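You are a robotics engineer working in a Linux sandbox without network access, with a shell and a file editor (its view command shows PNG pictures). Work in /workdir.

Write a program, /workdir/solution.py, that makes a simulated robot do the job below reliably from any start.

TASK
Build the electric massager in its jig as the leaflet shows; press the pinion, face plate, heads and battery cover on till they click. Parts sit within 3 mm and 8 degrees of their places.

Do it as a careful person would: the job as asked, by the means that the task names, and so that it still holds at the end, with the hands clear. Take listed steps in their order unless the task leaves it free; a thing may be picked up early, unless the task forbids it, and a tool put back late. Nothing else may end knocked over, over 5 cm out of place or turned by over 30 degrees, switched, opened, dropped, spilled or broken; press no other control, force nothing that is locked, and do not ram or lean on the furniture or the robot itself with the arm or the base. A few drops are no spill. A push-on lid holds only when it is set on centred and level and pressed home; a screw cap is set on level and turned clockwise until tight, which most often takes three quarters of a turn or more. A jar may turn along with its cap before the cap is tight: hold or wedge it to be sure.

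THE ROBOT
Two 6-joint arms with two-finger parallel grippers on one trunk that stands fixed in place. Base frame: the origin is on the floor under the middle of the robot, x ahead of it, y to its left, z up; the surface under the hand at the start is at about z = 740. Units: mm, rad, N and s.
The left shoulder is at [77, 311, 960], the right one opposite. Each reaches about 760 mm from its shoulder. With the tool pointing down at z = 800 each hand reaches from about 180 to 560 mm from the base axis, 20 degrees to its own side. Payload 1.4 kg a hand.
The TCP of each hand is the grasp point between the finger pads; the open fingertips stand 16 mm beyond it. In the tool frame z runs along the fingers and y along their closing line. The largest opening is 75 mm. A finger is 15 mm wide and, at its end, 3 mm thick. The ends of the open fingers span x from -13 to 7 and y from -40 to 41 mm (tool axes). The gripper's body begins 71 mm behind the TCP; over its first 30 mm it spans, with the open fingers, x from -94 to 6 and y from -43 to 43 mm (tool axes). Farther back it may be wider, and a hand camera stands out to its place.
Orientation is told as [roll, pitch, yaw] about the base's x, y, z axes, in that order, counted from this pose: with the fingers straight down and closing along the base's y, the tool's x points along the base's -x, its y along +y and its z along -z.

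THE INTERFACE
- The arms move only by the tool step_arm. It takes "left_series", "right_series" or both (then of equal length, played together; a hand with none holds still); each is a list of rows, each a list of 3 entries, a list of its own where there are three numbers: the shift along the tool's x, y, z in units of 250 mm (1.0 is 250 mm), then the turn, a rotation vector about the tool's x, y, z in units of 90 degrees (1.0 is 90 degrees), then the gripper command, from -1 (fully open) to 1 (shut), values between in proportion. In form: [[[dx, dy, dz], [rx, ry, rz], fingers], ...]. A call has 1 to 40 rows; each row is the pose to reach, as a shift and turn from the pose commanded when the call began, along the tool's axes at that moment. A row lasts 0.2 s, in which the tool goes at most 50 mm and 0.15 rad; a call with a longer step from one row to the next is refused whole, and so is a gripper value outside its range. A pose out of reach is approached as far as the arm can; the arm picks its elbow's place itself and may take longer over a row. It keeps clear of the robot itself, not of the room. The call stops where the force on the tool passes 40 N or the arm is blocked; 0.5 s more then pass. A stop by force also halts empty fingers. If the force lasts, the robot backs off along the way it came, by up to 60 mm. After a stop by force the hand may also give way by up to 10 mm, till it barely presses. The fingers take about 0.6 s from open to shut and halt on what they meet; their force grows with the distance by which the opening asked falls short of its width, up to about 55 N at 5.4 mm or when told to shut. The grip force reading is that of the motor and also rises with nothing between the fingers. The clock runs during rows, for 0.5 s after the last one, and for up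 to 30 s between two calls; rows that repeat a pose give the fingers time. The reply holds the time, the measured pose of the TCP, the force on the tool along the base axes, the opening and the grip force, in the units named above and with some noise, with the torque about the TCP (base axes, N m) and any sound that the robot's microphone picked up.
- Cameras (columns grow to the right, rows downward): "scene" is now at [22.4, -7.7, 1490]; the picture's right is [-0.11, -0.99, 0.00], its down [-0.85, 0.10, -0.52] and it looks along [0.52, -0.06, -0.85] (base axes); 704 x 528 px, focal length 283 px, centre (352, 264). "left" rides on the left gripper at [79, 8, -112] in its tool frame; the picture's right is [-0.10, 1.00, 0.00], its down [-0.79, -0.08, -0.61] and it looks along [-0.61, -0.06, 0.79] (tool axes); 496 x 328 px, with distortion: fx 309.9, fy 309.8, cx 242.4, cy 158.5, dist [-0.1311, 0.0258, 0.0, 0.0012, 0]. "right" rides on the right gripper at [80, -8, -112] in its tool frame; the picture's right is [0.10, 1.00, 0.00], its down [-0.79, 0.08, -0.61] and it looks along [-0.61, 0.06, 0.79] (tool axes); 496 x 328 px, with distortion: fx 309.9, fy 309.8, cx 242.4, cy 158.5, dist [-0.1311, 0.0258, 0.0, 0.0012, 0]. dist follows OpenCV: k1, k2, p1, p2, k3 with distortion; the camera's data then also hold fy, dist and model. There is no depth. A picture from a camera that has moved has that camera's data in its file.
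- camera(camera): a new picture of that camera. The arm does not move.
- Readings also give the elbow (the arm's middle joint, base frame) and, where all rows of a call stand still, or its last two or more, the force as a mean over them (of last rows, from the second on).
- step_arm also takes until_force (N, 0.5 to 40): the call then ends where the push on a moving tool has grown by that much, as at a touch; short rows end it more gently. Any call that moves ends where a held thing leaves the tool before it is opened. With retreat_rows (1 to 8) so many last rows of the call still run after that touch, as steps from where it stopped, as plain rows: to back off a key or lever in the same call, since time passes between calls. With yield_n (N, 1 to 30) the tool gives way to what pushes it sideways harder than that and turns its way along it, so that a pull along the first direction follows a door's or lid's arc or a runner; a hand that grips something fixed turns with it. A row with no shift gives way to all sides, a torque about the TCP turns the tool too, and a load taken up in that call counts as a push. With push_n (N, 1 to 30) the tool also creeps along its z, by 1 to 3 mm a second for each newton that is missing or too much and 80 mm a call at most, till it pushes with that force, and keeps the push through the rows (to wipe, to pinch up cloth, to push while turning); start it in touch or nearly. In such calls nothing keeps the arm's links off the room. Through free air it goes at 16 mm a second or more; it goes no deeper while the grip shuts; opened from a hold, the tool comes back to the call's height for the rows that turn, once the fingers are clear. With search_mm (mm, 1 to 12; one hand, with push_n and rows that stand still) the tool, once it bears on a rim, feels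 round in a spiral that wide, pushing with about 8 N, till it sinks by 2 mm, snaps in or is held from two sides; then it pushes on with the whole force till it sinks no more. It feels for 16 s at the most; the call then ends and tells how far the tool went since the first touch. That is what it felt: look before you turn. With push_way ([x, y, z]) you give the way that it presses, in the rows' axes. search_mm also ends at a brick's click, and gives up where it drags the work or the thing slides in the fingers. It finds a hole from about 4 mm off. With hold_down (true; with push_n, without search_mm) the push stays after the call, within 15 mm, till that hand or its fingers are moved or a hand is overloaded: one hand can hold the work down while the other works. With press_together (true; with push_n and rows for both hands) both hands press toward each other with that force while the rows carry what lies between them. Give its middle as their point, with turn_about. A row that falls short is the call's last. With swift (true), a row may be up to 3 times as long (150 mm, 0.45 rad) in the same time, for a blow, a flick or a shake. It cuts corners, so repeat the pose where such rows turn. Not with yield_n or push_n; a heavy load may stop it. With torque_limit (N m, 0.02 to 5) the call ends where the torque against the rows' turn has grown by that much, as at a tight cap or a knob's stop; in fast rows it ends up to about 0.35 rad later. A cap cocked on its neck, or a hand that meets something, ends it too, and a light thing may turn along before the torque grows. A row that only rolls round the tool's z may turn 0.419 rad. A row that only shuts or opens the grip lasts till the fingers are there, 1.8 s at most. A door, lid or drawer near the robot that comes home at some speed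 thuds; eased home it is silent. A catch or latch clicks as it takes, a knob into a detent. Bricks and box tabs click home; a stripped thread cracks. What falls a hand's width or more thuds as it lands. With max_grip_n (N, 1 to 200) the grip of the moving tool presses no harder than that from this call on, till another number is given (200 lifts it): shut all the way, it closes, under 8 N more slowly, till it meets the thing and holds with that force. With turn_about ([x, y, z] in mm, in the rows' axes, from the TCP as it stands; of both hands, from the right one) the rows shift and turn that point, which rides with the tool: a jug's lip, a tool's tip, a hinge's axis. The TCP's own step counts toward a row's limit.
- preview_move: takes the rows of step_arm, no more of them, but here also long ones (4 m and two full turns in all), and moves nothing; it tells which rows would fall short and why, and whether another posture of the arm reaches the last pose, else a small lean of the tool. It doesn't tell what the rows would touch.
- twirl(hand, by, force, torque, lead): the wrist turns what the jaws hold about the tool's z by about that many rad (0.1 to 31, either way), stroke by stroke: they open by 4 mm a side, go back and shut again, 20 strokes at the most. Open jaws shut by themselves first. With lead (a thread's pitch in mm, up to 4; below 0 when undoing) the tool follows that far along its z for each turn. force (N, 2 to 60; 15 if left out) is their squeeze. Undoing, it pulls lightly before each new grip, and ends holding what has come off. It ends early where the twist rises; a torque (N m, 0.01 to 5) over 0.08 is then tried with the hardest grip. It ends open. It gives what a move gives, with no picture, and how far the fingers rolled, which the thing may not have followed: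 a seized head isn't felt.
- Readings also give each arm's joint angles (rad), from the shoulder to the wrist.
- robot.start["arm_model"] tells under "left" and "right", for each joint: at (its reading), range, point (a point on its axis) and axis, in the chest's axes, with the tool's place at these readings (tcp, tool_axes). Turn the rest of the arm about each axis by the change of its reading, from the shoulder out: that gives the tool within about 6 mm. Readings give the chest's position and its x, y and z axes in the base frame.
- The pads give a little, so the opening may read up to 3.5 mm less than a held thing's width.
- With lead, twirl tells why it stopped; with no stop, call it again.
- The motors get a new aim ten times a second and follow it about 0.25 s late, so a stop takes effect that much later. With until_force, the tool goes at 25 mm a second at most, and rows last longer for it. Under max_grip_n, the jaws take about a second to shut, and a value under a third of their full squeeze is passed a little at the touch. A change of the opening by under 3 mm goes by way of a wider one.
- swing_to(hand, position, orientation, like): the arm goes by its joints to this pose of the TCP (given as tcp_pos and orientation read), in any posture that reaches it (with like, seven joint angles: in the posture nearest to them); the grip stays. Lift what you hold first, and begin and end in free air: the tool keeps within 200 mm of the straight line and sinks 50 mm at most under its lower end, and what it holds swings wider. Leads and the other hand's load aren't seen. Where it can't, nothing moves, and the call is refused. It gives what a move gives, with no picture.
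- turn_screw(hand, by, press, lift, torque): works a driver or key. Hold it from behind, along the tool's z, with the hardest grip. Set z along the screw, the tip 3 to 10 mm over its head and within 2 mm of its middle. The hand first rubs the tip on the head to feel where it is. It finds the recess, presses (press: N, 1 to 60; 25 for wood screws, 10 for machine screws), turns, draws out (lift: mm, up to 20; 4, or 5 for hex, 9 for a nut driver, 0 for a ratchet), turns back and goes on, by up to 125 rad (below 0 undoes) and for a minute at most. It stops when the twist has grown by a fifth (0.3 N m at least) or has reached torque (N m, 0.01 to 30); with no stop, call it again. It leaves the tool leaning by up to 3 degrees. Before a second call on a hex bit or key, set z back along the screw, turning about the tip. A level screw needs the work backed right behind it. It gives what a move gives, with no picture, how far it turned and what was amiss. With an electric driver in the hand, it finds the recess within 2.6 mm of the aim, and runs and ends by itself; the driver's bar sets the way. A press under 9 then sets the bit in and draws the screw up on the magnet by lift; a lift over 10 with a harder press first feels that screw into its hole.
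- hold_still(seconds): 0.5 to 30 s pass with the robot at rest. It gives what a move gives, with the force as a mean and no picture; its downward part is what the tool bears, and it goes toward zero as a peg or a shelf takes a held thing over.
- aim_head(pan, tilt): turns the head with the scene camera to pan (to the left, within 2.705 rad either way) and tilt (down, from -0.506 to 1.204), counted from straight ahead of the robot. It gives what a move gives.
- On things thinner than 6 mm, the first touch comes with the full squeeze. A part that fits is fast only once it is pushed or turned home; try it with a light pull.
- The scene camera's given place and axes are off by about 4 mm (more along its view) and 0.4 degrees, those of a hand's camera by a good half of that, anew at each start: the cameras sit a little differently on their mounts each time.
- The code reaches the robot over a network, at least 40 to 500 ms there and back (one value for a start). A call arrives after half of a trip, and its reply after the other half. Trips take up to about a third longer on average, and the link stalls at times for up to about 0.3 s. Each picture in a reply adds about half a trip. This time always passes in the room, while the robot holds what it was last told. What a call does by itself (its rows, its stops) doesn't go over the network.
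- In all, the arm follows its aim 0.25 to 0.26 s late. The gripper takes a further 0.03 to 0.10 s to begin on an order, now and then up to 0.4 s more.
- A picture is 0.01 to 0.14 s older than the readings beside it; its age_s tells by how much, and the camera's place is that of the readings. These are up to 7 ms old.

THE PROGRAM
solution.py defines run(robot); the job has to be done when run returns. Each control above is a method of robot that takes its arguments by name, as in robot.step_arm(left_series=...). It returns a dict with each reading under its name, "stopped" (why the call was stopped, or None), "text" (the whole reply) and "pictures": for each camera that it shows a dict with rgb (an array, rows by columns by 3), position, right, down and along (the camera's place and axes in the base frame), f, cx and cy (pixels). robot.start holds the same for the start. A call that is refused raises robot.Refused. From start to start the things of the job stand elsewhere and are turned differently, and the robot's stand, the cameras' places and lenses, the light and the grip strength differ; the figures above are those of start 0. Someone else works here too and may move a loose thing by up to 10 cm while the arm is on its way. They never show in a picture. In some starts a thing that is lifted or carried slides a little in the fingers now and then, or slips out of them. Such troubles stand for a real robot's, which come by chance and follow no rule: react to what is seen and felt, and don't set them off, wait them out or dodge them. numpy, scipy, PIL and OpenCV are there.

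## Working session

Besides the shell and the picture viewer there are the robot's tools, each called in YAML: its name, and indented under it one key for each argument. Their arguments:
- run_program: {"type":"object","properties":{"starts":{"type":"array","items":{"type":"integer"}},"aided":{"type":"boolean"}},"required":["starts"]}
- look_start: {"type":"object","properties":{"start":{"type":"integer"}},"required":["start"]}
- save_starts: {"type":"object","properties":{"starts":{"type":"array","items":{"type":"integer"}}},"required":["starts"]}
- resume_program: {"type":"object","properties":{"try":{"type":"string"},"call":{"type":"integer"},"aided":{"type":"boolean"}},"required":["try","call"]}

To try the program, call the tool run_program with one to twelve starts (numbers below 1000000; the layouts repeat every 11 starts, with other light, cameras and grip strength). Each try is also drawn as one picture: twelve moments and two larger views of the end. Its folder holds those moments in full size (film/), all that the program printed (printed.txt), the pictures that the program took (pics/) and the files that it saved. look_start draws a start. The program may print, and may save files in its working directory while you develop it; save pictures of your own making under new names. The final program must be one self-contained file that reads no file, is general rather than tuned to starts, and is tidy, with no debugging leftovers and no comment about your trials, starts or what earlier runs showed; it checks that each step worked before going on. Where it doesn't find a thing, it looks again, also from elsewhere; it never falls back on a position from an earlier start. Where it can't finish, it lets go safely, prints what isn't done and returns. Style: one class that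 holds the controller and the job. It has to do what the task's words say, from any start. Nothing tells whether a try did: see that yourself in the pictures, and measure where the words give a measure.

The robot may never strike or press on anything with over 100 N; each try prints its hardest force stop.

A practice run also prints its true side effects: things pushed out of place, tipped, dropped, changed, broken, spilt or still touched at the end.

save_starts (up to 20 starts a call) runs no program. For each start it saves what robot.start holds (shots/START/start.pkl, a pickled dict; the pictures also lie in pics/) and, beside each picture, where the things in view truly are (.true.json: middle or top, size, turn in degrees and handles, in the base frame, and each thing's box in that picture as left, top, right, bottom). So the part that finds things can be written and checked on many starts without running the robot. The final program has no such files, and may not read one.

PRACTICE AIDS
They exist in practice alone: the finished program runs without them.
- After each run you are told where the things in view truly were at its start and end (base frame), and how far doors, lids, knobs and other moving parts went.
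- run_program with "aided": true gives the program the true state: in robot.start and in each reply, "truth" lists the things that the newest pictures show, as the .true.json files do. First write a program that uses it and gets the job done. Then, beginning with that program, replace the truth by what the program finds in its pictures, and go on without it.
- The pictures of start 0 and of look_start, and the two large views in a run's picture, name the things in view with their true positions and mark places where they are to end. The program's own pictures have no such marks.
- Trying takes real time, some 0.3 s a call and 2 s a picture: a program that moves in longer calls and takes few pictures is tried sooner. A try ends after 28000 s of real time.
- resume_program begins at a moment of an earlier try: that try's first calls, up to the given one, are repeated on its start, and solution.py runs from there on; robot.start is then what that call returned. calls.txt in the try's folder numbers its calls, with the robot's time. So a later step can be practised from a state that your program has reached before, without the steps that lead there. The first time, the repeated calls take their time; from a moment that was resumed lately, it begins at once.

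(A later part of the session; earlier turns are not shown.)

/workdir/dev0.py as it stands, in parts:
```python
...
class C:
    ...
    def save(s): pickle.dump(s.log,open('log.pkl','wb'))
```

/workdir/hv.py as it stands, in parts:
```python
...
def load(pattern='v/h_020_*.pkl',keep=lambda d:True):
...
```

```bash
cd /workdir && sed -n 618,1066p src/e_job.py
```

```text
    def best_move(self, thing, source, goal, seated=False):
        """The best way to take a thing from the source to the goal, or to a frame as good as that; or None."""
        part = thing.part
        if is_tipped(source):
            return self.best_transfer(thing, source, goal[None], [waist_grip(part, spin) for _, spin in stances(part, source)])
        source = upright(source[:3, 3], yaw_of(source) if part.symmetry else 0.0)
        goal = upright(goal[:3, 3], yaw_of(goal) if part.symmetry else 0.0)
        return self.best_transfer(thing, source, spun(goal, np.arange(0, 6.2, part.symmetry or YAWS[1])), part.grips, seated)

    def best_turn(self, thing, source):
        """The best way to stand a fallen thing up, or to lay it on its side if it is upside down; or None."""
        part, plans = thing.part, []
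        place, side = carry(source, Z * part.fallen.waist), part.fallen.tilts[0]
        for tilt, spin in stances(part, source):
            tilts = np.linspace(0, part.fallen.rights_itself, 6) if tilt < side + 0.5 else side + np.radians([0, 6, 12])
            goals = np.array([resting(part, place, heading, tilt, spin) for heading in YAWS[::2] for tilt in tilts])
            plans.append(self.best_transfer(thing, source, goals, [waist_grip(part, spin)]))
        return max(filter(None, plans), key=lambda plan: plan.merit, default=None)

    def best_step(self, thing, source, seat):
        return self.best_turn(thing, source) if is_tipped(source) else self.best_move(thing, source, seat, True)

    def free_spots(self, thing):
        """Places amid where things have lain, with room to set this one down, and that room."""
        outline = ConvexHull(self.on_table + [self.jig[:2, 3] + [-150, side] for side in (-150, 150)]).equations
        spots = table_grid((250, -700), (650, 700), 20.0).reshape(-1, 3)
        spots = spots[(spots[:, :2] @ outline[:, :2].T + outline[:, 2]).max(1) < 0]
        gaps = [clearance(carry(inverse(frame), spots + 4 * Z), solids) for frame, solids in self.bodies(thing, True)]
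        free = np.min(gaps, 0) - thing.part.radius
        return spots[free > 12], free[free > 12]

    def best_relay(self, thing, seat):
        """The best way to set a thing down where it can be gripped well for its seat, or None."""
        spots, free = self.free_spots(thing)
        bases = [self.nearest_arm(frame).base for frame in (thing.frame, seat)]
        stretch = sum(np.abs(np.linalg.norm((spots - base)[:, :2], axis=1) - 440) for base in bases)
        cost = stretch - 4 * np.minimum(free, 70) + np.maximum(0, 200 - np.linalg.norm(spots - self.jig[:3, 3], axis=1))
        yaws = YAWS[::3] if is_tipped(thing.frame) else YAWS[:18:2] if thing.part.symmetry == np.pi else (0.0,)
        best = None
            if not np.isfinite(cost).any() or (best and (best.merit > GOOD_MERIT or tried > 3)):
                break
            spot = spots[np.argmin(cost)]
            cost[np.linalg.norm(spots - spot, axis=1) < 70] = np.inf
            for yaw in yaws:
                middle = settled(thing.part, upright(spot, yaw) @ pose(-thing.frame[:3, 3]) @ thing.frame)
                first = self.best_move(thing, thing.frame, middle)
                second = first and self.best_step(thing, middle, seat)
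                if second:
                    first.merit = second.merit + 0.1 * (first.merit - 3)
                    best = first if not best or first.merit > best.merit else best
        return best

    def best_plan(self, part, seat):
        """How to get one of the loose parts of this kind to the seat, or nearer to it; or None."""
        self.measured = {}
        plans = [self.best_step(thing, thing.frame, seat) for thing in self.loose(part)]
        best = max(filter(None, plans), key=lambda plan: plan.merit, default=None)
        if best and (best.merit > GOOD_MERIT or best.thing.relays > 1):
            return best
        for thing in self.loose(part):
            relay = self.best_relay(thing, seat)
            if relay and (not best or relay.merit > best.merit + 0.35):
                return relay
        return best

    def clearing_plan(self, thing):
        """How to move the nearest neighbour of a thing that can't be gripped out of the way; or None."""
        others = [other for other in self.things if other is not thing and not other.seated]
        others.sort(key=lambda other: np.linalg.norm((other.frame - thing.frame)[:2, 3]) + 60 * other.relays)
        for other in others[:2]:
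            plan = self.best_relay(other, self.jig @ other.part.seats[0])
            if plan:
                return plan
        return None

    def best_touch(self, thing, points):
        """An arm, and the tool's axes with which its shut fingertips get to all the points; or None."""
        swings, leans = np.radians(np.arange(-40, 41, 10)), np.radians(np.arange(20, 61, 5))
        ways, options = list(itertools.product(swings, leans, (0, -0.5, 0.5, -1, 1))), []
        for arm in self.arms:
            heading = np.arctan2(*(points[0] - arm.base)[1::-1])
            axes = [leaning(heading + swing, lean) @ turn(Z * roll) for swing, lean, roll in ways]
            ease = np.min([self.reach_ease(arm, np.array([touching(point, own) for own in axes])) for point in points], 0)
            options += [(np.sqrt(value) - 0.5 * lean - 0.2 * abs(roll) - 0.2 * abs(swing), arm, own)
                        for value, own, (swing, lean, roll) in zip(ease, axes, ways) if value > 0]
        for _, arm, axes in sorted(options, key=lambda option: -option[0]):
            if all(self.hand_room(arm, touching(point, axes), 0.0, thing) > 2 for point in points):
                return arm, axes
        return None

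    # ------------------------------------------------------------ picking

    def grasp_at(self, plan):
        """The tool's frame for the planned grasp on the thing as it now stands."""
        frame, middle = turned_like(plan.thing.frame, plan.source, plan.thing.part.symmetry), Z * plan.hold.low
        moved = upright(carry(frame, middle), yaw_of(frame @ inverse(plan.source))) @ pose(-carry(plan.source, middle))
        return moved @ plan.source @ plan.grasp

    def pick(self, plan):
        arm, hold, thing, part = plan.arm, plan.hold, plan.thing, plan.thing.part
        self.trace("PLAN", part.name, plan.seated, arm.side, hold.width, np.degrees(plan.lean), plan.shown, plan.room, plan.merit, plan.source[:2, 3], plan.goal[:2, 3], np.degrees(tilt_of(np.array([plan.source, plan.goal]))))
        hover = max(TABLE + HOVER_HEIGHT, carry(thing.frame, part.outline)[:, 2].max() + 9)
        self.go(arm, raised(self.grasp_at(plan), hover - self.underside(arm, self.grasp_at(plan))), hold.width + PICK_PLAY)
        view = self.look(arm)
        self.keep_in_sight(thing, view, 14)
        self.take_stock(view, thing.frame[:3, 3], 110, thing)
        moved = difference(turned_like(thing.frame, plan.source, part.symmetry), plan.source)
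        if np.linalg.norm(moved[:2]) > 20 or np.linalg.norm(moved[3:]) > 0.4:
            thing.doubts += 1
            if thing.doubts > 2:
                self.forget(thing)
            raise Setback(f"the {part.name} doesn't lie as it was thought to")
        if self.hand_room(arm, self.grasp_at(plan), hold.width + PICK_PLAY, thing) < -2:
            raise Setback(f"there is no room to grip the {part.name}")
        for allowance in (1.0, 1.3, 1.6, 1.9, 2.2):
            self.descend(arm, self.grasp_at(plan))
            view = self.look(arm)
            self.keep_in_sight(thing, view, 5)
            miss = difference(self.grasp_at(plan), view.tool)
            across = miss[:3] @ view.tool[:3, 1]
            self.trace("grasp miss", miss)
            along = np.linalg.norm(miss[:2] - across * view.tool[:2, 1])
            if max(abs(across) / 2, abs(miss[2]) / hold.leeway, along / (1.4 * hold.leeway)) < allowance:
                break
        if np.linalg.norm(miss[:3]) > 6:
            raise Setback(f"the hand doesn't get to the {part.name}")
        self.set_gap(arm, 0.0)
        self.trace("gripped", arm.gap, self.reply[arm.side + "_grasp_force"])
        misfit = abs(arm.gap + PAD_GIVE - hold.width)
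        if part is COVER and 1.1 < misfit < 3 and not thing.turned:
            thing.frame, thing.turned = thing.frame @ upright(0 * Z, np.pi / 2), True
            raise Setback("the cover lies the other way round")
        if misfit > 2.5 + 2 * is_tipped(thing.frame):
            raise Setback(f"the {part.name} isn't gripped well")
        thing.in_tool = thing.as_gripped = squared_up(inverse(view.tool) @ thing.frame, hold)
        thing.width, thing.taken_at = arm.gap, self.grasp_at(plan)
        arm.held = thing

    def set_down(self, arm, goal):
        """Stands the held thing on the table, with the tool about at the goal."""
        thing = arm.held
        self.travel(arm, raised(goal, HOVER_HEIGHT))
        self.descend(arm, raised(goal, TABLE + 4 - self.underside(arm, goal)))
        for _ in range(5):
            before = self.tool(arm)[2, 3]
            self.sink(arm, 5)
            if before - self.tool(arm)[2, 3] < 2 and self.underside(arm, self.tool(arm)) < TABLE + 4:
                break
        thing.frame = settled(thing.part, self.tool(arm) @ thing.in_tool)
        self.trace("set down", (self.tool(arm) @ thing.in_tool)[:3, 3], self.underside(arm, self.tool(arm)), self.reply[arm.side + "_contact_force"])
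        self.let_go(arm, thing.width + PICK_PLAY)
        self.keep_in_sight(thing, self.look(arm), 10)

    def draw_in(self, plate):
        """Draws the face plate nearer, with the shut fingertips hooked in one of its holes."""
        centre = plate.frame[:3, 3]
        inward = unit((self.nearest_arm(plate.frame).base - centre) * [1, 1, 0])
        outline = np.vstack([ring(PLATE.radius, z)[:, :3] for z in (4, 20)]) + centre
        pulls = [(length * np.cos(angle) - 10 * abs(angle), turn(Z * angle) @ inward * length)
                 for angle in np.radians(np.arange(-50, 51, 10)) for length in range(30, 101, 10)
                 if all(self.room(outline + turn(Z * angle) @ inward * way, plate) > 5 for way in range(10, length + 1, 10))]

        def hook():
            return max(carry(plate.frame, np.c_[PINS, [4] * 4]), key=lambda hole: hole @ pull) - 3 * inward

        for _, pull in sorted(pulls, key=lambda option: -option[0])[::4]:
            touch = self.best_touch(plate, [hook() + share * pull for share in (0, 0.5, 1)])
            if touch:
                break
        else:
            raise Setback("the face plate is out of reach")
        arm, axes = touch
        self.trace("DRAG", arm.side, pull, np.degrees(np.arccos(-axes[2, 2])), ease_of(arm, touching(hook(), axes)))
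        self.go(arm, raised(touching(hook(), axes), HOVER_HEIGHT), 0.0)
        self.keep_in_sight(plate, self.look(arm), 14)
        for _ in range(3):
            self.descend(arm, raised(touching(hook(), axes), 9))
            view = self.look(arm)
            self.keep_in_sight(plate, view, 5)
            self.trace("hook miss", difference(view.tool, raised(touching(hook(), axes), 9)))
            if np.linalg.norm((carry(view.tool, FINGER_APEX) - hook())[:2]) < 2.5:
                break
        path = [hook() + pull * share for share in np.r_[0, 0, 0, np.linspace(0, 1, 25)]]
        self.play(arm, angles_to_read(arm, np.array([touching(point, axes) for point in path])), force=5.0)
        self.trace("dragged", carry(self.tool(arm), FINGER_APEX) - path[-1], self.reply[arm.side + "_contact_force"])
        self.let_go(arm, 0.0)
        self.forget(plate)
        self.last_seen = centre + pull

    # ------------------------------------------------------------ placing

    def measure_held(self, arm):
        """Where the held thing is against the housing, and the direction in which the camera sees it."""
        thing, view = arm.held, self.look_at_housing(arm)
        part, seen = thing.part, self.with_things(view, thing)
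        prior = view.tool @ thing.as_gripped
        starts = spun(view.tool @ thing.in_tool, tooth_turns(part.shape))
        first = locate(part.shape, seen, starts, 10, held_trust(view.tool, part, 3.0))
        prior = prior @ upright(0 * Z, 0 if part.symmetry == np.pi else yaw_of(inverse(prior) @ first.frame))
        found = fit(part.shape, [seen], first.frame, prior, held_trust(view.tool, part, 1.0), FINE)
        self.trace("held", first.match, found.match, difference(first.frame, found.frame), difference(found.frame, prior), views=[seen], found=found, form=part.shape)
        if first.match > 1.15 * found.match:
            found = first
            thing.as_gripped = inverse(view.tool) @ found.frame
        if found.match < 0.3:
            raise Setback(f"the {part.name} isn't seen in the fingers")
        thing.in_tool = inverse(view.tool) @ found.frame
        return found.frame, unit(carry(found.frame, Z * part.height / 2) - view.frame[:3, 3])

    def insert(self, plan, seat):
        """Brings the held part to its seat. It is lowered again and again, each time by what the
        last landing has taught, till it goes in."""
        arm, thing, part = plan.arm, plan.thing, plan.thing.part
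        seat = turned_like(seat, plan.goal @ plan.grasp @ thing.in_tool, part.symmetry)
        above = part.clear + 3
        self.travel(arm, raised(seat, above + 10) @ inverse(thing.in_tool))
        outward = unit((seat[:3, 3] - arm.base) * [1, 1, 0])
        bias, probe, height_errors, swept = -0.7 * outward, np.zeros(3), [], None
        hovers, tries, latched = 0, 0, self.latched
        while True:
            frame, sight_line = self.measure_held(arm)
            if swept is not None and abs(frame[2, 3] - seat[2, 3] - part.entry) < 3.5:
                height_errors.append(seat[2, 3] + part.entry - frame[2, 3])
            frame = pose(depth_correction(height_errors, sight_line)) @ frame
            seat = turned_like(seat, frame, part.symmetry)
            offset = frame @ inverse(self.tool(arm) @ thing.in_tool)
            miss = (frame[:3, 3] - seat[:3, 3]) * [1, 1, 0]
            self.trace("align", difference(frame, seat), depth_correction(height_errors, sight_line))
            if swept is not None:
                bias = np.clip(bias - 0.6 * (miss - 1.25 * swept - probe), -4, 4)
                self.relax(arm)
            elif hovers == 0 or (hovers < 4 and np.linalg.norm(miss) > 2):
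                hovers += 1
                self.descend(arm, inverse(offset) @ raised(seat, above) @ inverse(thing.in_tool))
                continue
            if part.press_at and self.latched > latched:
                break
            if tries == len(PROBES):
                raise Setback(f"the {part.name} won't go in")
            ahead = unit(sight_line * [1, 1, 0])
            probe = np.array(PROBES[tries]) @ [ahead, np.cross(Z, ahead)]
            goal = inverse(offset) @ pose(bias + probe) @ raised(seat, above) @ inverse(thing.in_tool)
            self.trace("try", bias, probe)
            most_force = 14 + 4 * (tries // 2)
            swept = self.lower(arm, goal, lambda: (offset @ self.tool(arm) @ thing.in_tool - seat)[:3, 3], most_force)
            tries += 1
            if swept is None:
                break
        thing.frame, thing.seated = seat, True

    def lower(self, arm, goal, off_seat, most_force):
        """Lowers the held part from the goal on to its seat and presses it home. Gives None if it
        has gone in, else how far it slid sideways on what it met."""
        if not arm.aim_known:
            self.travel(arm, raised(goal, RUN_UP))
        part, latched = arm.held.part, self.latched
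        self.play(arm, self.descent(arm, goal, part.clear + 3 - max(part.entry - 7, -1)))
        landed = off_seat()
        self.trace("lowered", landed, self.reply[arm.side + "_contact_force"])
        if part.inside < landed[2] < part.entry + 3.5:
            self.sink(arm, 4)
            self.trace("urged", off_seat(), self.reply[arm.side + "_contact_force"])
        swept = (off_seat() - landed) * [1, 1, 0]
        if 1 < off_seat()[2] < part.inside + 0.5 and self.latched == latched:
            self.sink(arm, off_seat()[2] + 2)
            self.trace("home", off_seat(), self.reply[arm.side + "_contact_force"])
        below, most, pressed = *part.press, 0
        for force in range(min(6, most), min(most, most_force) + 1, 4):
            if off_seat()[2] < below:
                self.press(arm, pressed := force)
                self.trace("pressed", off_seat(), self.reply[arm.side + "_contact_force"], force)
            if self.latched > latched:
                break
        if not part.press_at:
            return None if off_seat()[2] < 2.0 and np.linalg.norm(off_seat()[:2]) < 4 else swept
        if pressed > 6 and self.latched == latched:
            self.press(arm, 3)
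            self.trace("eased", off_seat(), self.reply[arm.side + "_contact_force"])
        return None if self.latched > latched else swept

    def release(self, arm):
        """Lets go of a seated part, opening as wide as its neighbours allow."""
        thing = arm.held
        tool, width = thing.frame @ inverse(thing.in_tool), thing.width + PAD_GIVE
        roomy = (play for play in RELEASE_PLAYS if self.hand_room(arm, tool, round(width + play, 1), thing) > 2)
        play = next(roomy, RELEASE_PLAYS[-1])
        self.trace("release", play)
        self.let_go(arm, width + play)

    def inspect(self, arm, thing):
        """Checks that a part that has no click to show for it rests on its seat."""
        with contextlib.suppress(Setback):
            seen, form = self.with_things(self.look_at_housing(arm), thing), thing.part.shape
            found = locate(form, seen, spun(thing.frame, tooth_turns(form)), 14, trust_of(2, 2, 3, 2, 2, 5))
            self.trace("rests at", difference(found.frame, thing.frame), found.match, views=[seen], found=found, form=form)
            if found.match < 0.25 and shown_share(seen, form, thing.frame) > 0.3:
                thing.seated = False
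                self.forget(thing)
            elif found.match > 0.4 and found.frame[2, 3] > thing.frame[2, 3] + 3:
                thing.frame, thing.seated = found.frame, False

    def press_again(self, thing):
        """Presses a seated part with the shut fingertips till it clicks."""
        spots = [carry(thing.frame, np.array(thing.part.press_at) * [1, side, 1]) for side in (1, -1)]
        spot = min(spots, key=lambda spot: spot[0])
        touch = self.best_touch(thing, [spot])
        if touch is None:
            return
        arm, axes = touch
        goal, latched = touching(spot, axes), self.latched
        self.go(arm, raised(goal, 30), 0.0)
        for height in (8, 2):
            offset = self.look_at_housing(arm).tool @ inverse(self.tool(arm))
            self.descend(arm, inverse(offset) @ raised(goal, height))
        self.sink(arm, 5)
        for force in (3, 6, 9, 12, 15):
            clicked = self.latched > latched
            self.press(arm, force)
            self.trace("tapped", thing.part.name, difference(offset @ self.tool(arm), goal)[:3], self.reply[arm.side + "_contact_force"], force)
            if clicked or np.linalg.norm((offset @ self.tool(arm) - goal)[:3, 3]) > 7:
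                break
        self.let_go(arm, 0.0)

    def secure(self, last):
        """Presses the snap-fitted parts again, the likeliest first, while one isn't known to hold."""
        fitted = self.seated(PINION, PLATE, HEAD, COVER)
        suspects = [thing for thing in fitted if thing.part is not PINION or not self.seated(PLATE)]
        suspects.sort(key=lambda thing: (thing is not last, thing.part is not PLATE))
        for thing in suspects + suspects[:2]:
            if self.latched >= len(fitted):
                break
            try:
                self.press_again(thing)
            except Setback as setback:
                self.trace("SETBACK", setback)
                self.recover()
        holds = self.latched >= len(fitted)
        self.latched = len(fitted)
        return holds

    # ------------------------------------------------------------ the steps

    def recover(self):
        """Gets both hands empty and clear after a setback."""
        for arm in self.arms:
            self.trace("RECOVER", arm, when=arm.held is not None)
            for _ in range(2):
                if arm.held and not arm.held.seated and arm.gap > arm.held.width - 5:
                    with contextlib.suppress(Setback):
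                        self.relax(arm)
                        self.set_down(arm, arm.held.taken_at)
            if arm.held and not arm.held.seated:
                arm.held.frame = self.tool(arm) @ arm.held.in_tool
                self.dropped.add(arm.held.part.name)
                self.forget(arm.held)
            arm.held = None
            if not arm.parked:
                with contextlib.suppress(Setback):
                    self.let_go(arm, min(FULL_GAP, arm.gap + 6) if arm.asked_gap == 0 else arm.asked_gap)

    def lay_out(self):
        """Moves parts that the finished head would put out of reach."""
        for thing in [thing for part in (HEAD, SWITCH, BATTERY, COVER) for thing in self.loose(part)]:
            real, spot = self.things, [*(self.jig[:2, 3] - [130, 0]), TABLE + 100]
            self.things = real + [Record(part=HEAD, frame=self.jig @ seat, seated=True) for seat in HEAD.seats]
            self.measured = {}
            shut_in = np.linalg.norm((thing.frame - self.jig)[:2, 3]) < 200 and not any(
                self.best_move(thing, thing.frame, upright(spot, yaw)) for yaw in (0, 0.8, 1.6, 2.4))
            self.things, self.measured = real, {}
            plan = shut_in and self.best_relay(thing, self.jig @ thing.part.seats[0])
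            self.trace("lay out", thing.part.name, bool(plan), when=shut_in)
            if plan:
                try:
                    self.carry_out(plan)
                except Setback as setback:
                    self.trace("SETBACK", setback)
                    self.recover()

    def carry_out(self, plan, seat=None):
        """Takes a thing to its seat or to another place on the table, and notes how far it got."""
        self.tried.append(plan.source @ plan.grasp)
        self.pick(plan)
        self.tried[-1] = plan.goal @ plan.grasp
        if plan.seated:
            self.insert(plan, seat)
            self.release(plan.arm)
            if not plan.thing.part.press_at:
                self.inspect(plan.arm, plan.thing)
        else:
            plan.thing.relays += 1
            self.set_down(plan.arm, plan.goal @ plan.grasp)

    def install(self, part, seat):
        """Gets a part of this kind on to the seat, with another grasp after each setback. Gives the part, or None."""
        self.tried = []
        for _ in range(14):
            try:
                if not self.search(lambda: self.loose(part), self.last_seen, 90, part):
                    return None
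                plan = self.best_plan(part, seat)
                if plan:
                    self.carry_out(plan, seat)
                else:
                    self.make_way(self.loose(part)[0])
            except Setback as setback:
                self.trace("SETBACK", setback)
                self.recover()
            for thing in self.seated(part):
                if np.linalg.norm((thing.frame - seat)[:3, 3]) < 1:
                    return thing
        return None

    def make_way(self, thing):
        """Tries to make a thing that can't be gripped easier to get at."""
        if thing.part is PLATE and np.linalg.norm((thing.frame[:3, 3] - self.nearest_arm(thing.frame).base)[:2]) > 600:
            return self.draw_in(thing)
        plan = self.clearing_plan(thing)
        return self.carry_out(plan) if plan else self.forget(thing)

    def prepare(self):
        """Finds the jig, learns the arms' errors and finds the parts. Tells whether the work can begin."""
        for arm in self.arms:
            with contextlib.suppress(Setback):
                self.park(arm)
        if not self.find_jig() or not all(self.calibrate(arm) for arm in self.arms):
            return False
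        self.search(lambda: all(len(self.loose(part)) == len(part.seats) for part in LEAFLET_ORDER), self.jig[:3, 3], 400)
        self.trace("found", len(self.things), len(self.leaflet))
        self.lay_out()
        return True

    def build(self):
        steps = [(part, seat) for part in LEAFLET_ORDER for seat in part.seats]
        if not self.prepare():
            print("The jig can't be seen well enough.")
        else:
            while steps:
                thing = self.install(steps[0][0], self.jig @ steps[0][1])
                if thing is None:
                    break
                if not self.secure(thing):
                    print(f"A click is missing after the {thing.part.name}, although all was pressed again.")
                steps.pop(0)
        for arm in self.arms:
            with contextlib.suppress(Setback):
                self.park(arm)
        print("Not fitted: " + ", ".join(part.name for part, _ in steps) + "." if steps else "The massager is built.")
```

```bash
cd /workdir && ls runs/024_start68 runs/024_start68/pics | head -30; tail -70 runs/024_start68/calls.txt | cut -c1-200
```

```text
runs/024_start68:
calls.txt
film
film.png
pics
printed.txt
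solution.py

runs/024_start68/pics:
000_left.json
000_left.png
000_right.json
000_right.png
000_scene.json
000_scene.png
009_scene.json
009_scene.png
012_left.json
012_left.png
014_left.json
014_left.png
018_left.json
018_left.png
021_left.json
021_left.png
024_left.json
024_left.png
026_left.json
026_left.png
031_right.json
134 332.4 s camera
135 338.0 s step_arm
136 338.4 s camera
137 340.0 s step_arm
138 341.3 s step_arm
139 344.3 s step_arm
140 348.9 s step_arm
141 349.3 s camera
142 354.8 s step_arm
143 355.2 s camera
144 360.3 s step_arm
145 360.8 s camera
146 361.5 s camera
147 366.1 s step_arm
148 366.5 s camera
149 367.1 s camera
150 367.8 s camera
151 368.5 s camera
152 370.3 s step_arm
153 371.6 s step_arm
154 374.7 s step_arm
155 376.7 s step_arm
156 377.8 s step_arm
157 379.1 s step_arm
158 381.2 s step_arm
159 385.4 s step_arm
160 389.8 s step_arm
161 393.8 s step_arm
162 398.2 s step_arm
163 402.3 s step_arm
164 405.5 s step_arm
165 408.1 s step_arm
166 410.7 s step_arm
167 414.8 s step_arm
168 418.2 s step_arm
169 421.5 s step_arm
170 424.1 s step_arm
171 428.8 s step_arm
172 431.3 s step_arm
173 433.9 s step_arm
174 437.3 s step_arm
175 441.1 s step_arm
176 445.6 s step_arm
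177 448.2 s step_arm
178 450.8 s step_arm
179 456.4 s step_arm
180 458.9 s step_arm
181 461.5 s step_arm
182 464.6 s step_arm
183 469.9 s step_arm
184 472.8 s step_arm
185 476.4 s step_arm
186 479.0 s step_arm
187 483.7 s step_arm
188 486.3 s step_arm
189 488.9 s step_arm
190 491.4 s step_arm
191 496.1 s step_arm
192 499.0 s step_arm
193 501.6 s step_arm
194 504.1 s step_arm
195 508.6 s step_arm
196 512.0 s step_arm
197 514.6 s step_arm
198 517.5 s step_arm
199 522.8 s step_arm
200 525.6 s step_arm
201 528.2 s step_arm
202 531.7 s step_arm
203 534.2 s step_arm
```

View /workdir/runs/024_start68/film.png

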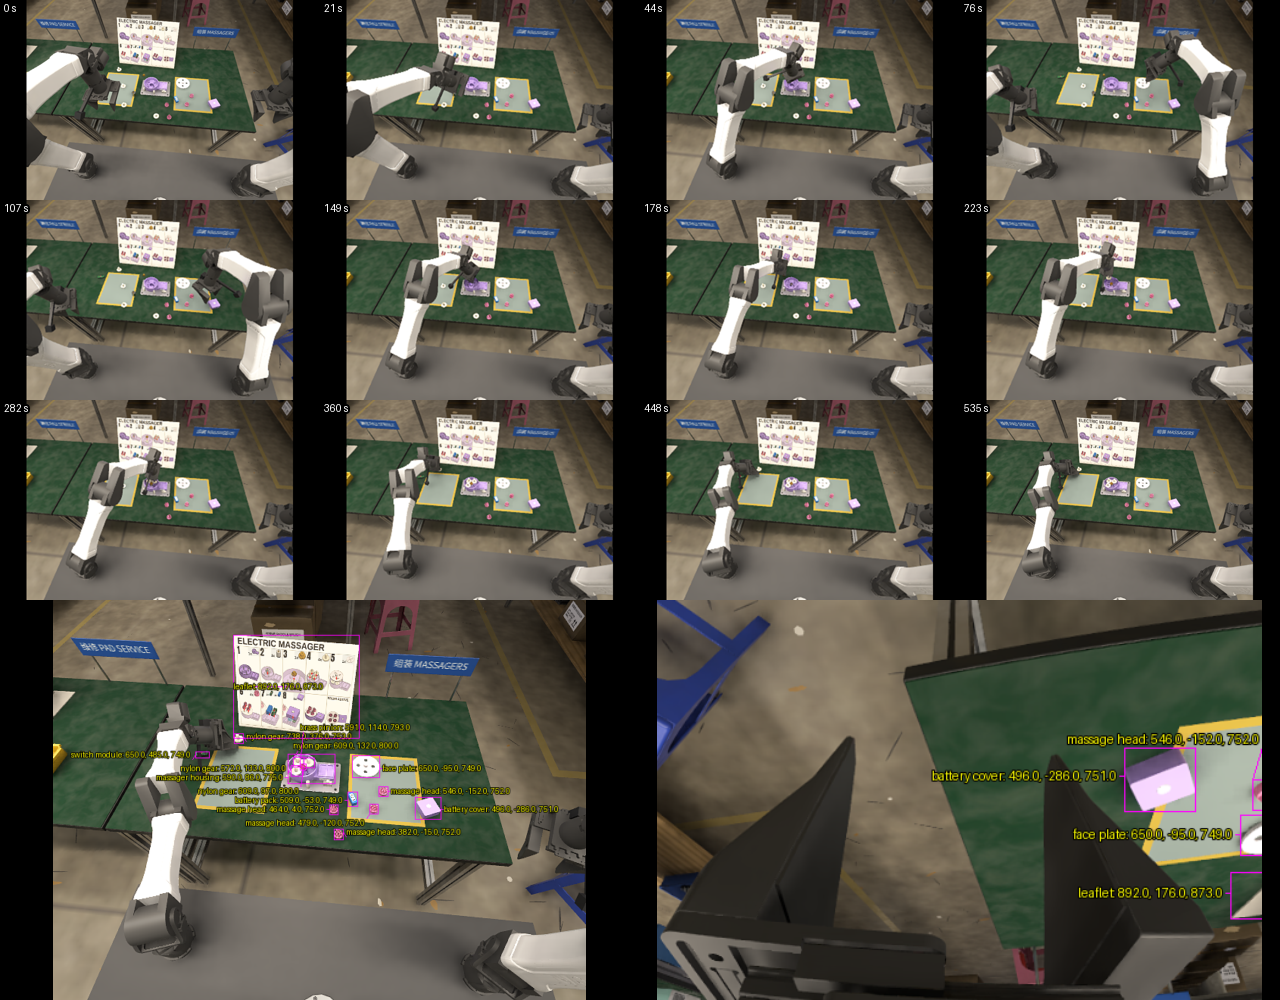

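```bash
cd /workdir && ls runs/024_start68/film runs/024_start68/pics | tail -40 | tr '\n' ' '; cat src/c_arm.py; cat stub.sh; cat runs/024_start68/pics/14[1-9]_left.json runs/024_start68/pics/15*_left.json | cut -c1-600 | head -120
```

```text
129_left.json 129_left.png 133_left.json 133_left.png 135_left.json 135_left.png 143_left.json 143_left.png 145_left.json 145_left.png 147_left.json 147_left.png 150_left.json 150_left.png 153_left.json 153_left.png 155_left.json 155_left.png 164_left.json 164_left.png 166_left.json 166_left.png 169_left.json 169_left.png 174_left.json 174_left.png 176_left.json 176_left.png 179_left.json 179_left.png 180_left.json 180_left.png 182_left.json 182_left.png 183_left.json 183_left.png 184_left.json 184_left.png 185_left.json 185_left.png 

# ---------------------------------------------------------------- the arms
# An arm's six angles: heading, upper arm's slope from upright, elbow's bend, wrist's bend,
# wrist's side swing, and the roll about the tool's z.

ARM_AXES = (Z, Y, Y, Y, X, Z)
TOOL_AT_REST = np.diag([-1.0, 1.0, -1.0])
STIFFNESS = np.array([80, 80, 80, 12, 12, 12]) * 1000.0


def tool_reading(reply, side):
    return pose(reply[side + "_tcp_pos"], Rotation.from_euler("xyz", reply[side + "_orientation"]).as_matrix() @ TOOL_AT_REST)


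def make_arm(start, side):
    """An arm's dimensions and limits, from the robot's own model of it."""
    model, used = start["arm_model"][side], [0, 1, 3, 4, 5, 6]
    chest = pose(start["chest position"], np.array(start["chest axes"]).T)
    points, axes = np.array(model["point"])[used] + chest[:3, 3], np.array(model["axis"])[used]
    tool = pose(model["tcp"] + chest[:3, 3], Rotation.from_matrix(np.array(model["tool_axes"]).T).as_matrix())
    wrist = points[5] + axes[5] * ((points[4] - points[5]) @ axes[5])
    lengths = np.linalg.norm([points[2] - points[1], points[3] - points[2], wrist - points[3]], axis=1)
    arm = Record(side=side, base=np.r_[points[0, :2], points[1, 2]], lengths=lengths,
                 shoulder=np.linalg.norm(points[1, :2] - points[0, :2]), wrist=carry(inverse(tool), wrist))
    angles = angles_for(arm, tool)
    sense = np.sign([axis @ joint[:3, :3] @ own for axis, joint, own in zip(axes, arm_chain(arm, angles), ARM_AXES)])
    travel = np.array(model["range"])[used] - np.array(model["at"])[used, None]
    arm.limits = np.sort(angles[:, None] + sense[:, None] * travel, axis=1)
    arm.limits[2, 0] = max(arm.limits[2, 0], 0.02)
    return arm


def arm_chain(arm, angles):
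    """The frames of the six joints, and last that of the tool."""
    frame, frames = np.eye(4), []
    for offset, axis, angle in zip([arm.base, X * arm.shoulder, *np.outer(arm.lengths, Z), 0 * Z], ARM_AXES, angles):
        frame = frame @ pose(offset, turn(axis * angle))
        frames.append(frame)
    return frames + [frame @ pose(-arm.wrist)]


def angles_for(arm, tools):
    """The angles for one tool frame or many. Out of reach, the elbow's bend is below zero."""
    axes = tools[..., :3, :3]
    wrist = tools[..., :3, 3] + axes @ arm.wrist - arm.base
    heading = np.arctan2(wrist[..., 1], wrist[..., 0])
    cos, sin = np.cos(heading)[..., None], np.sin(heading)[..., None]
    outward, sideways = cos * axes[..., 0, :] + sin * axes[..., 1, :], cos * axes[..., 1, :] - sin * axes[..., 0, :]
    slope = np.arctan2(outward[..., 2], axes[..., 2, 2]) % (2 * np.pi)
    upper, fore, hand = arm.lengths
    out = np.hypot(wrist[..., 0], wrist[..., 1]) - arm.shoulder - hand * np.sin(slope)
    up = wrist[..., 2] - hand * np.cos(slope)
    stretch = (out ** 2 + up ** 2 - upper ** 2 - fore ** 2) / (2 * upper * fore)
    elbow = np.arccos(np.clip(stretch, -1, 1)) - np.maximum(stretch - 1, 0)
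    shoulder = np.arctan2(out, up) - np.arctan2(fore * np.sin(elbow), upper + fore * np.cos(elbow))
    return np.stack([heading, shoulder, elbow, slope - shoulder - elbow, -np.arcsin(np.clip(sideways[..., 2], -1, 1)),
                     np.arctan2(sideways[..., 0], sideways[..., 1])], -1)


# An arm's 21 errors: its joints' zeros, the sag of its three bends, and a step of its base
# and of its tool.


def sag_levers(angles, arm):
    """How far out the wrist is from each of the three bends, in units of 500 mm."""
    reach = arm.lengths * np.sin(np.cumsum(angles[..., 1:4], -1))
    return np.cumsum(reach[..., ::-1], -1)[..., ::-1] / 500


def true_angles(arm, angles):
    result = angles + arm.errors[:6]
    result[..., 1:4] += arm.errors[6:9] * sag_levers(angles, arm)
    return result


def base_error(arm):
    return nudged(pose(arm.base), arm.errors[9:15]) @ pose(-arm.base)


def true_tool(arm, angles):
    """Where the tool truly is when the motors read these angles."""
    return base_error(arm) @ arm_chain(arm, true_angles(arm, angles))[-1] @ nudged(np.eye(4), arm.errors[15:])


def angles_to_read(arm, tools):
    """What the motors read when the tool is truly at these frames."""
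    angles = angles_for(arm, inverse(base_error(arm)) @ tools @ inverse(nudged(np.eye(4), arm.errors[15:])))
    return angles - (true_angles(arm, angles - arm.errors[:6]) - (angles - arm.errors[:6]))


def turn_rates(point, origin, axes):
    """The steps of a frame at the point for turns about the axes (rows) through the origin."""
    return np.vstack([np.cross(axes, point - origin).T, np.transpose(axes)])


def joint_rates(chain, point):
    return np.hstack([turn_rates(point, joint[:3, 3], [joint[:3, :3] @ axis]) for joint, axis in zip(chain, ARM_AXES)])


def error_rates(arm, angles, point):
    """The steps of a frame at the point, which rides with the tool, for each of the arm's errors."""
    chain = [base_error(arm) @ frame for frame in arm_chain(arm, true_angles(arm, angles))]
    joints, tool = joint_rates(chain, point), chain[-1]
    return np.hstack([joints, joints[:, 1:4] * sag_levers(angles, arm),
                      np.eye(6, 3), turn_rates(point, arm.base + arm.errors[9:12], np.eye(3)),
                      np.eye(6, 3) @ tool[:3, :3], turn_rates(point, tool[:3, 3], tool[:3, :3].T)])


def error_trust(arm):
    """The information matrix of an arm's errors before it has seen anything. The readings are
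    off by degrees but only by millimetres, so the base's step must offset the joints' zeros."""
    spread = np.r_[np.radians([0.8, 1.0, 1.2, 3.5, 2.0, 3.0, 0.7, 0.7, 0.7]), 6, 6, 6,
                   np.radians([0.25] * 3), 1, 1, 1, np.radians([0.3] * 3)]
    chain = arm_chain(arm, angles_for(arm, pose(arm.base + [330, 0, -100], leaning(0, 0))))
    mix = np.eye(21)
    mix[9:12, :6] = joint_rates(chain, chain[-1][:3, 3])[:3]
    return mix.T @ np.diag(spread ** -2.0) @ mix


def strain(arm, angles, point):
    """How far past these angles the motors must aim for each newton that a point of the tool bears down."""
    chain = arm_chain(arm, angles)
    return -joint_rates(chain, carry(chain[-1], point))[2] / STIFFNESS


def ease_of(arm, tools):
    """How well these tool frames suit the arm: up to 1, and below 0 if its joints are at their
    ends or its camera comes near the robot's body."""
    angles = angles_to_read(arm, tools)
    both = np.stack([angles, true_angles(arm, angles)])
    room = np.minimum(both - arm.limits[:, 0], arm.limits[:, 1] - both).min(0)
    room[..., 2] = both[..., 2].min(0) - 0.12
    camera = (tools @ arm.mount)[..., :3, 3]
    from_body = np.minimum(np.linalg.norm((camera - arm.base)[..., :2], axis=-1) - 115,
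                           np.maximum(camera[..., 0] - 200, camera[..., 2] - 945))
    return np.minimum(((room - 0.1) / [0.2, 0.2, 0.55, 0.25, 0.6, 0.2]).min(-1), from_body / 25).clip(max=1)


def smoothed(course, rows=5):
    """The course after its first row, averaged over about one swing of the arm so as not to start one."""
    padded = np.vstack([course[:1].repeat(rows - 2, 0), course, course[-1:].repeat(rows - 1, 0)])
    return np.lib.stride_tricks.sliding_window_view(padded, rows, axis=0).mean(-1)
#!/bin/bash
# dev stub; starts 1000..9999 drop parts on purpose
cat > /workdir/solution.py <<'EOT'
import sys,os
sys.path.insert(0,'/workdir')
import devwrap
def run(robot):
    n=int(os.getcwd().split('start')[-1])
    if 1000<=n<10000:
        devwrap.Dropper.kinds=[('motor','gear','head','battery'),('pinion','gear','switch','battery cover'),('motor','pinion','head','battery cover'),('face plate','switch','battery','head')][n%4]
        devwrap.go(robot,devwrap.Dropper)
    else: devwrap.go(robot)
EOT
{"position": [480.3, 127.2, 896.2], "right": [0.2439, 0.968, 0.059], "down": [0.3129, -0.1361, 0.94], "along": [0.918, -0.2109, -0.336], "f": 309.9, "cx": 242.4, "cy": 158.5, "fy": 309.8, "dist": [-0.1311, 0.0258, 0.0, 0.0012, 0], "model": "radial", "age_s": 0.05}{"position": [466.0, 316.7, 877.0], "right": [0.0814, 0.9962, 0.0321], "down": [0.4895, -0.068, 0.8693], "along": [0.8682, -0.055, -0.4932], "f": 309.9, "cx": 242.4, "cy": 158.5, "fy": 309.8, "dist": [-0.1311, 0.0258, 0.0, 0.0012, 0], "model": "radial", "age_s": 0.024}{"position": [467.5, 316.9, 838.7], "right": [0.0858, 0.9956, 0.036
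```

```bash
cd /workdir && cp solution.py v/final_024_copy.py && cat > solution.py <<'EOT'
import pickle
def run(robot):
    print(robot.start["text"][:1800])
    print(robot.start.get("stopped"))
EOT
python3 - <<'EOT'
import json,glob,numpy as np
for f in sorted(glob.glob('runs/024_start68/pics/1[6-9]*_left.json')):
    j=json.load(open(f)); print(f[-13:], j['position'], j['along'], j['right'])
from PIL import Image
fs=sorted(glob.glob('runs/024_start68/pics/1[7-9]*_left.png'))
im=Image.new('RGB',(496*3,328*3))
for i,f in enumerate(fs[:9]): im.paste(Image.open(f),(496*(i%3),328*(i//3)))
im.save('v/m.png')
EOT
ls runs/024_start68/film
```

```text
164_left.json [455.7, 140.5, 920.6] [0.87, -0.0448, -0.491] [0.0796, 0.9956, 0.0502]
166_left.json [588.1, 355.3, 821.2] [0.9841, 0.1191, -0.1319] [-0.111, 0.9916, 0.0668]
169_left.json [606.1, 360.4, 794.8] [0.9899, 0.1218, -0.0726] [-0.117, 0.9909, 0.0673]
174_left.json [422.8, 374.4, 1018.7] [0.7408, 0.0929, -0.6653] [-0.1081, 0.994, 0.0184]
176_left.json [593.4, 410.5, 811.5] [0.9703, -0.2274, -0.0829] [0.2323, 0.9712, 0.0542]
179_left.json [602.8, 407.0, 768.1] [0.9725, -0.2223, -0.0688] [0.2265, 0.9721, 0.0613]
180_left.json [602.8, 407.0, 768.1] [0.9726, -0.2223, -0.0685] [0.2265, 0.9721, 0.0614]
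182_left.json [614.8, 407.5, 792.9] [0.9732, -0.2301, -0.0059] [0.2299, 0.9704, 0.0741]
183_left.json [602.7, 405.7, 777.5] [0.9708, -0.2295, -0.0706] [0.233, 0.9713, 0.0478]
184_left.json [596.5, 404.8, 772.4] [0.9686, -0.2268, -0.1018] [0.2317, 0.972, 0.0384]
185_left.json [596.5, 404.8, 772.4] [0.9686, -0.2268, -0.1019] [0.2316, 0.972, 0.0384]
00_0s.png
01_21s.png
02_44s.png
03_76s.png
04_107s.png
05_149s.png
06_178s.png
07_223s.png
08_282s.png
09_360s.png
10_448s.png
11_535s.png
```

View /workdir/v/m.png

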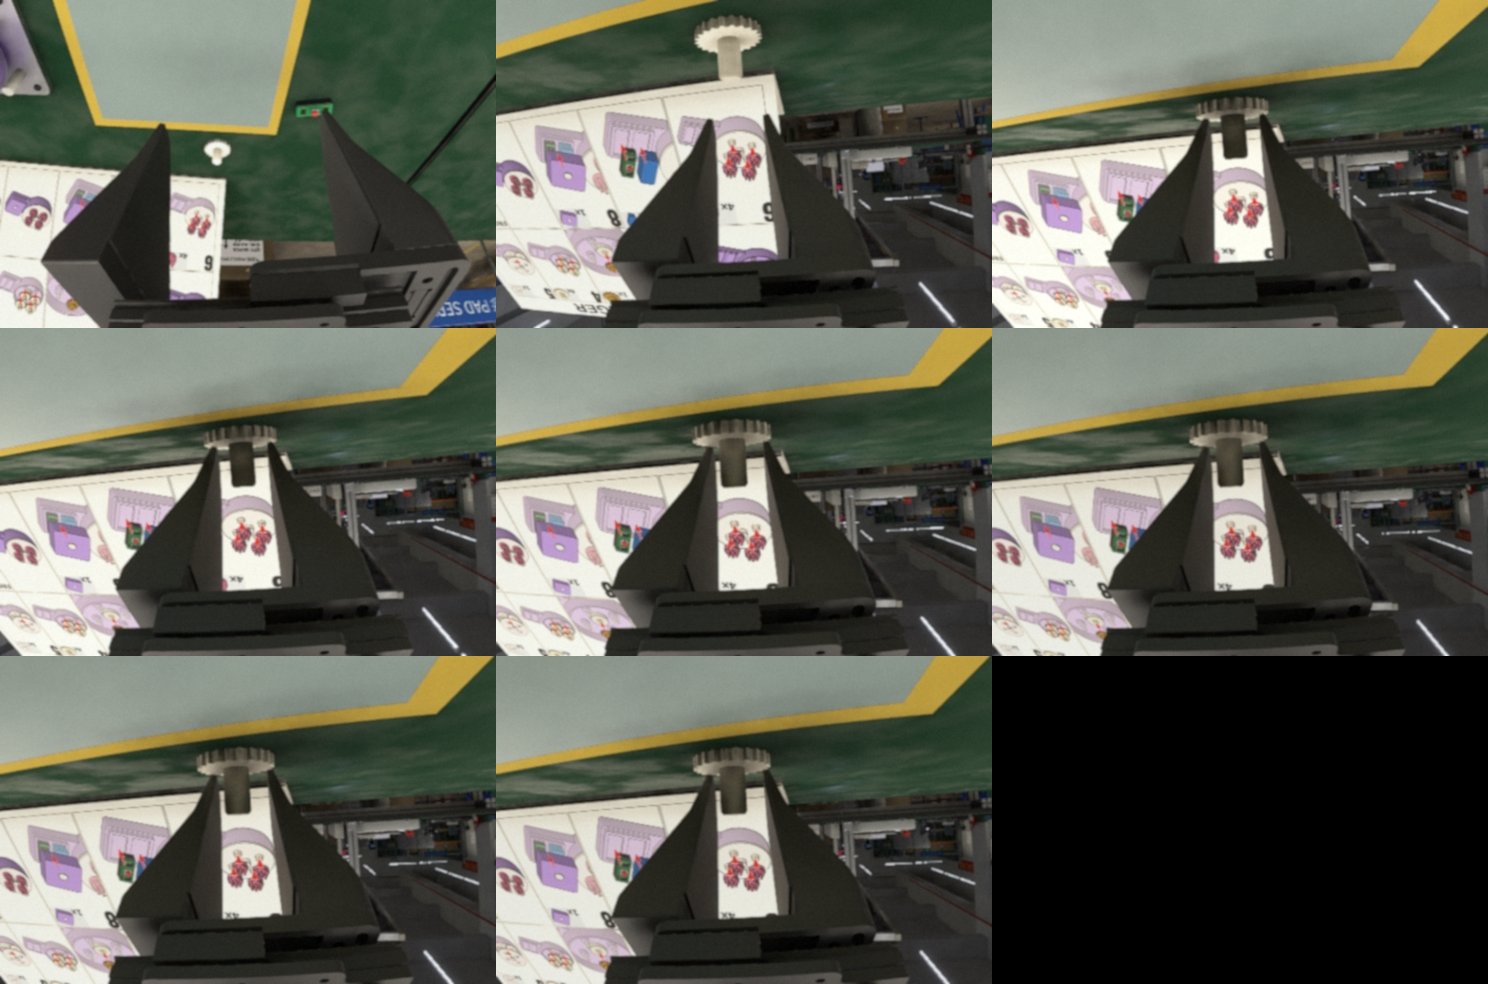

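resume_program:
  try: "024_start68"
  call: 147

```text
start 68: the program ran to its end; ended at 366 s after 0 calls; force stops 0; side effects: ms gear0 is still touched; picture: runs/025_start68/film.png
truly, at the start (base frame, mm): small motor middle [524.0, 222.0, 760.0], turned -76.0 degrees; nylon gear middle [736.0, 376.0, 753.0], turned 104.0 degrees; nylon gear middle [587.0, 309.0, 753.0], turned 170.0 degrees; nylon gear middle [385.0, 62.0, 753.0], turned -16.0 degrees; nylon gear middle [441.0, 270.0, 753.0], turned -8.0 degrees; battery pack middle [509.0, -53.0, 749.0], turned -65.0 degrees; brass pinion middle [699.0, 185.0, 746.0], turned -21.0 degrees; face plate middle [650.0, -95.0, 749.0], turned 134.0 degrees; massage head middle [382.0, -15.0, 752.0], turned -8.0 degrees; massage head middle [546.0, -152.0, 752.0], turned 136.0 degrees; massage head middle [479.0, -120.0, 752.0], turned 33.0 degrees; massage head middle [464.0, 4.0, 752.0], turned 166.0 degrees; battery cover middle [496.0, -286.0, 751.0], turned 23.0 degrees; massager housing middle [590.0, 86.0, 775.0], turned -90.0 degrees
truly, at the end (base frame, mm): small motor middle [591.0, 114.0, 776.0], turned -37.0 degrees; nylon gear middle [738.0, 376.0, 753.0], turned 104.0 degrees; nylon gear middle [572.0, 133.0, 800.0], turned 169.0 degrees; nylon gear middle [609.0, 132.0, 800.0], turned 15.0 degrees; nylon gear middle [609.0, 97.0, 800.0], turned 21.0 degrees; battery pack middle [509.0, -53.0, 749.0], turned -65.0 degrees; switch module middle [650.0, 485.0, 749.0], turned 12.0 degrees; brass pinion middle [591.0, 114.0, 793.0], turned -33.0 degrees; face plate middle [650.0, -95.0, 749.0], turned 134.0 degrees; massage head middle [382.0, -15.0, 752.0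], turned -8.0 degrees; massage head middle [546.0, -152.0, 752.0], turned 136.0 degrees; massage head middle [479.0, -120.0, 752.0], turned 33.0 degrees; massage head middle [464.0, 4.0, 752.0], turned 166.0 degrees; battery cover middle [496.0, -286.0, 751.0], turned 23.0 degrees; leaflet middle [892.0, 176.0, 873.0], turned -93.0 degrees; massager housing middle [590.0, 86.0, 775.0], turned -90.0 degrees
time_s: 366.1
left_tcp_pos: [756.7, 377.0, 802.8]
left_orientation: [0.025, -0.955, -0.192]
left_contact_force: [0.7, 0.3, 6.8]
left_moment: [-0.04, -0.03, -0.02]
left_finger_gap: 23.8
left_grasp_force: 0.0
left_joint angles: [-0.159, 1.536, 0.0, 0.237, 0.44, 1.309, -0.208]
left_elbow: [340.0, 345.1, 968.8]
right_tcp_pos: [276.7, -456.9, 914.3]
right_orientation: [0.007, -0.253, -0.332]
right_contact_force: [0.3, -0.4, 0.0]
right_moment: [0.01, 0.04, -0.01]
right_finger_gap: 74.6
right_grasp_force: 0.1
right_joint angles: [-0.63, -0.045, 0.0, 2.121, 0.826, 1.491, -0.29]
right_elbow: [65.9, -305.0, 1224.1]
left joints allow a turn about the tool's z of: [0.175, 0.0]
chest position: [-0.1, -0.0, 960.2]
chest axes: [[1.0, 0.0, 0.0001], [0.0, 1.0, 0.0001], [-0.0001, -0.0001, 1.0]]
head pan, tilt: [0.105, 1.011]
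None
```

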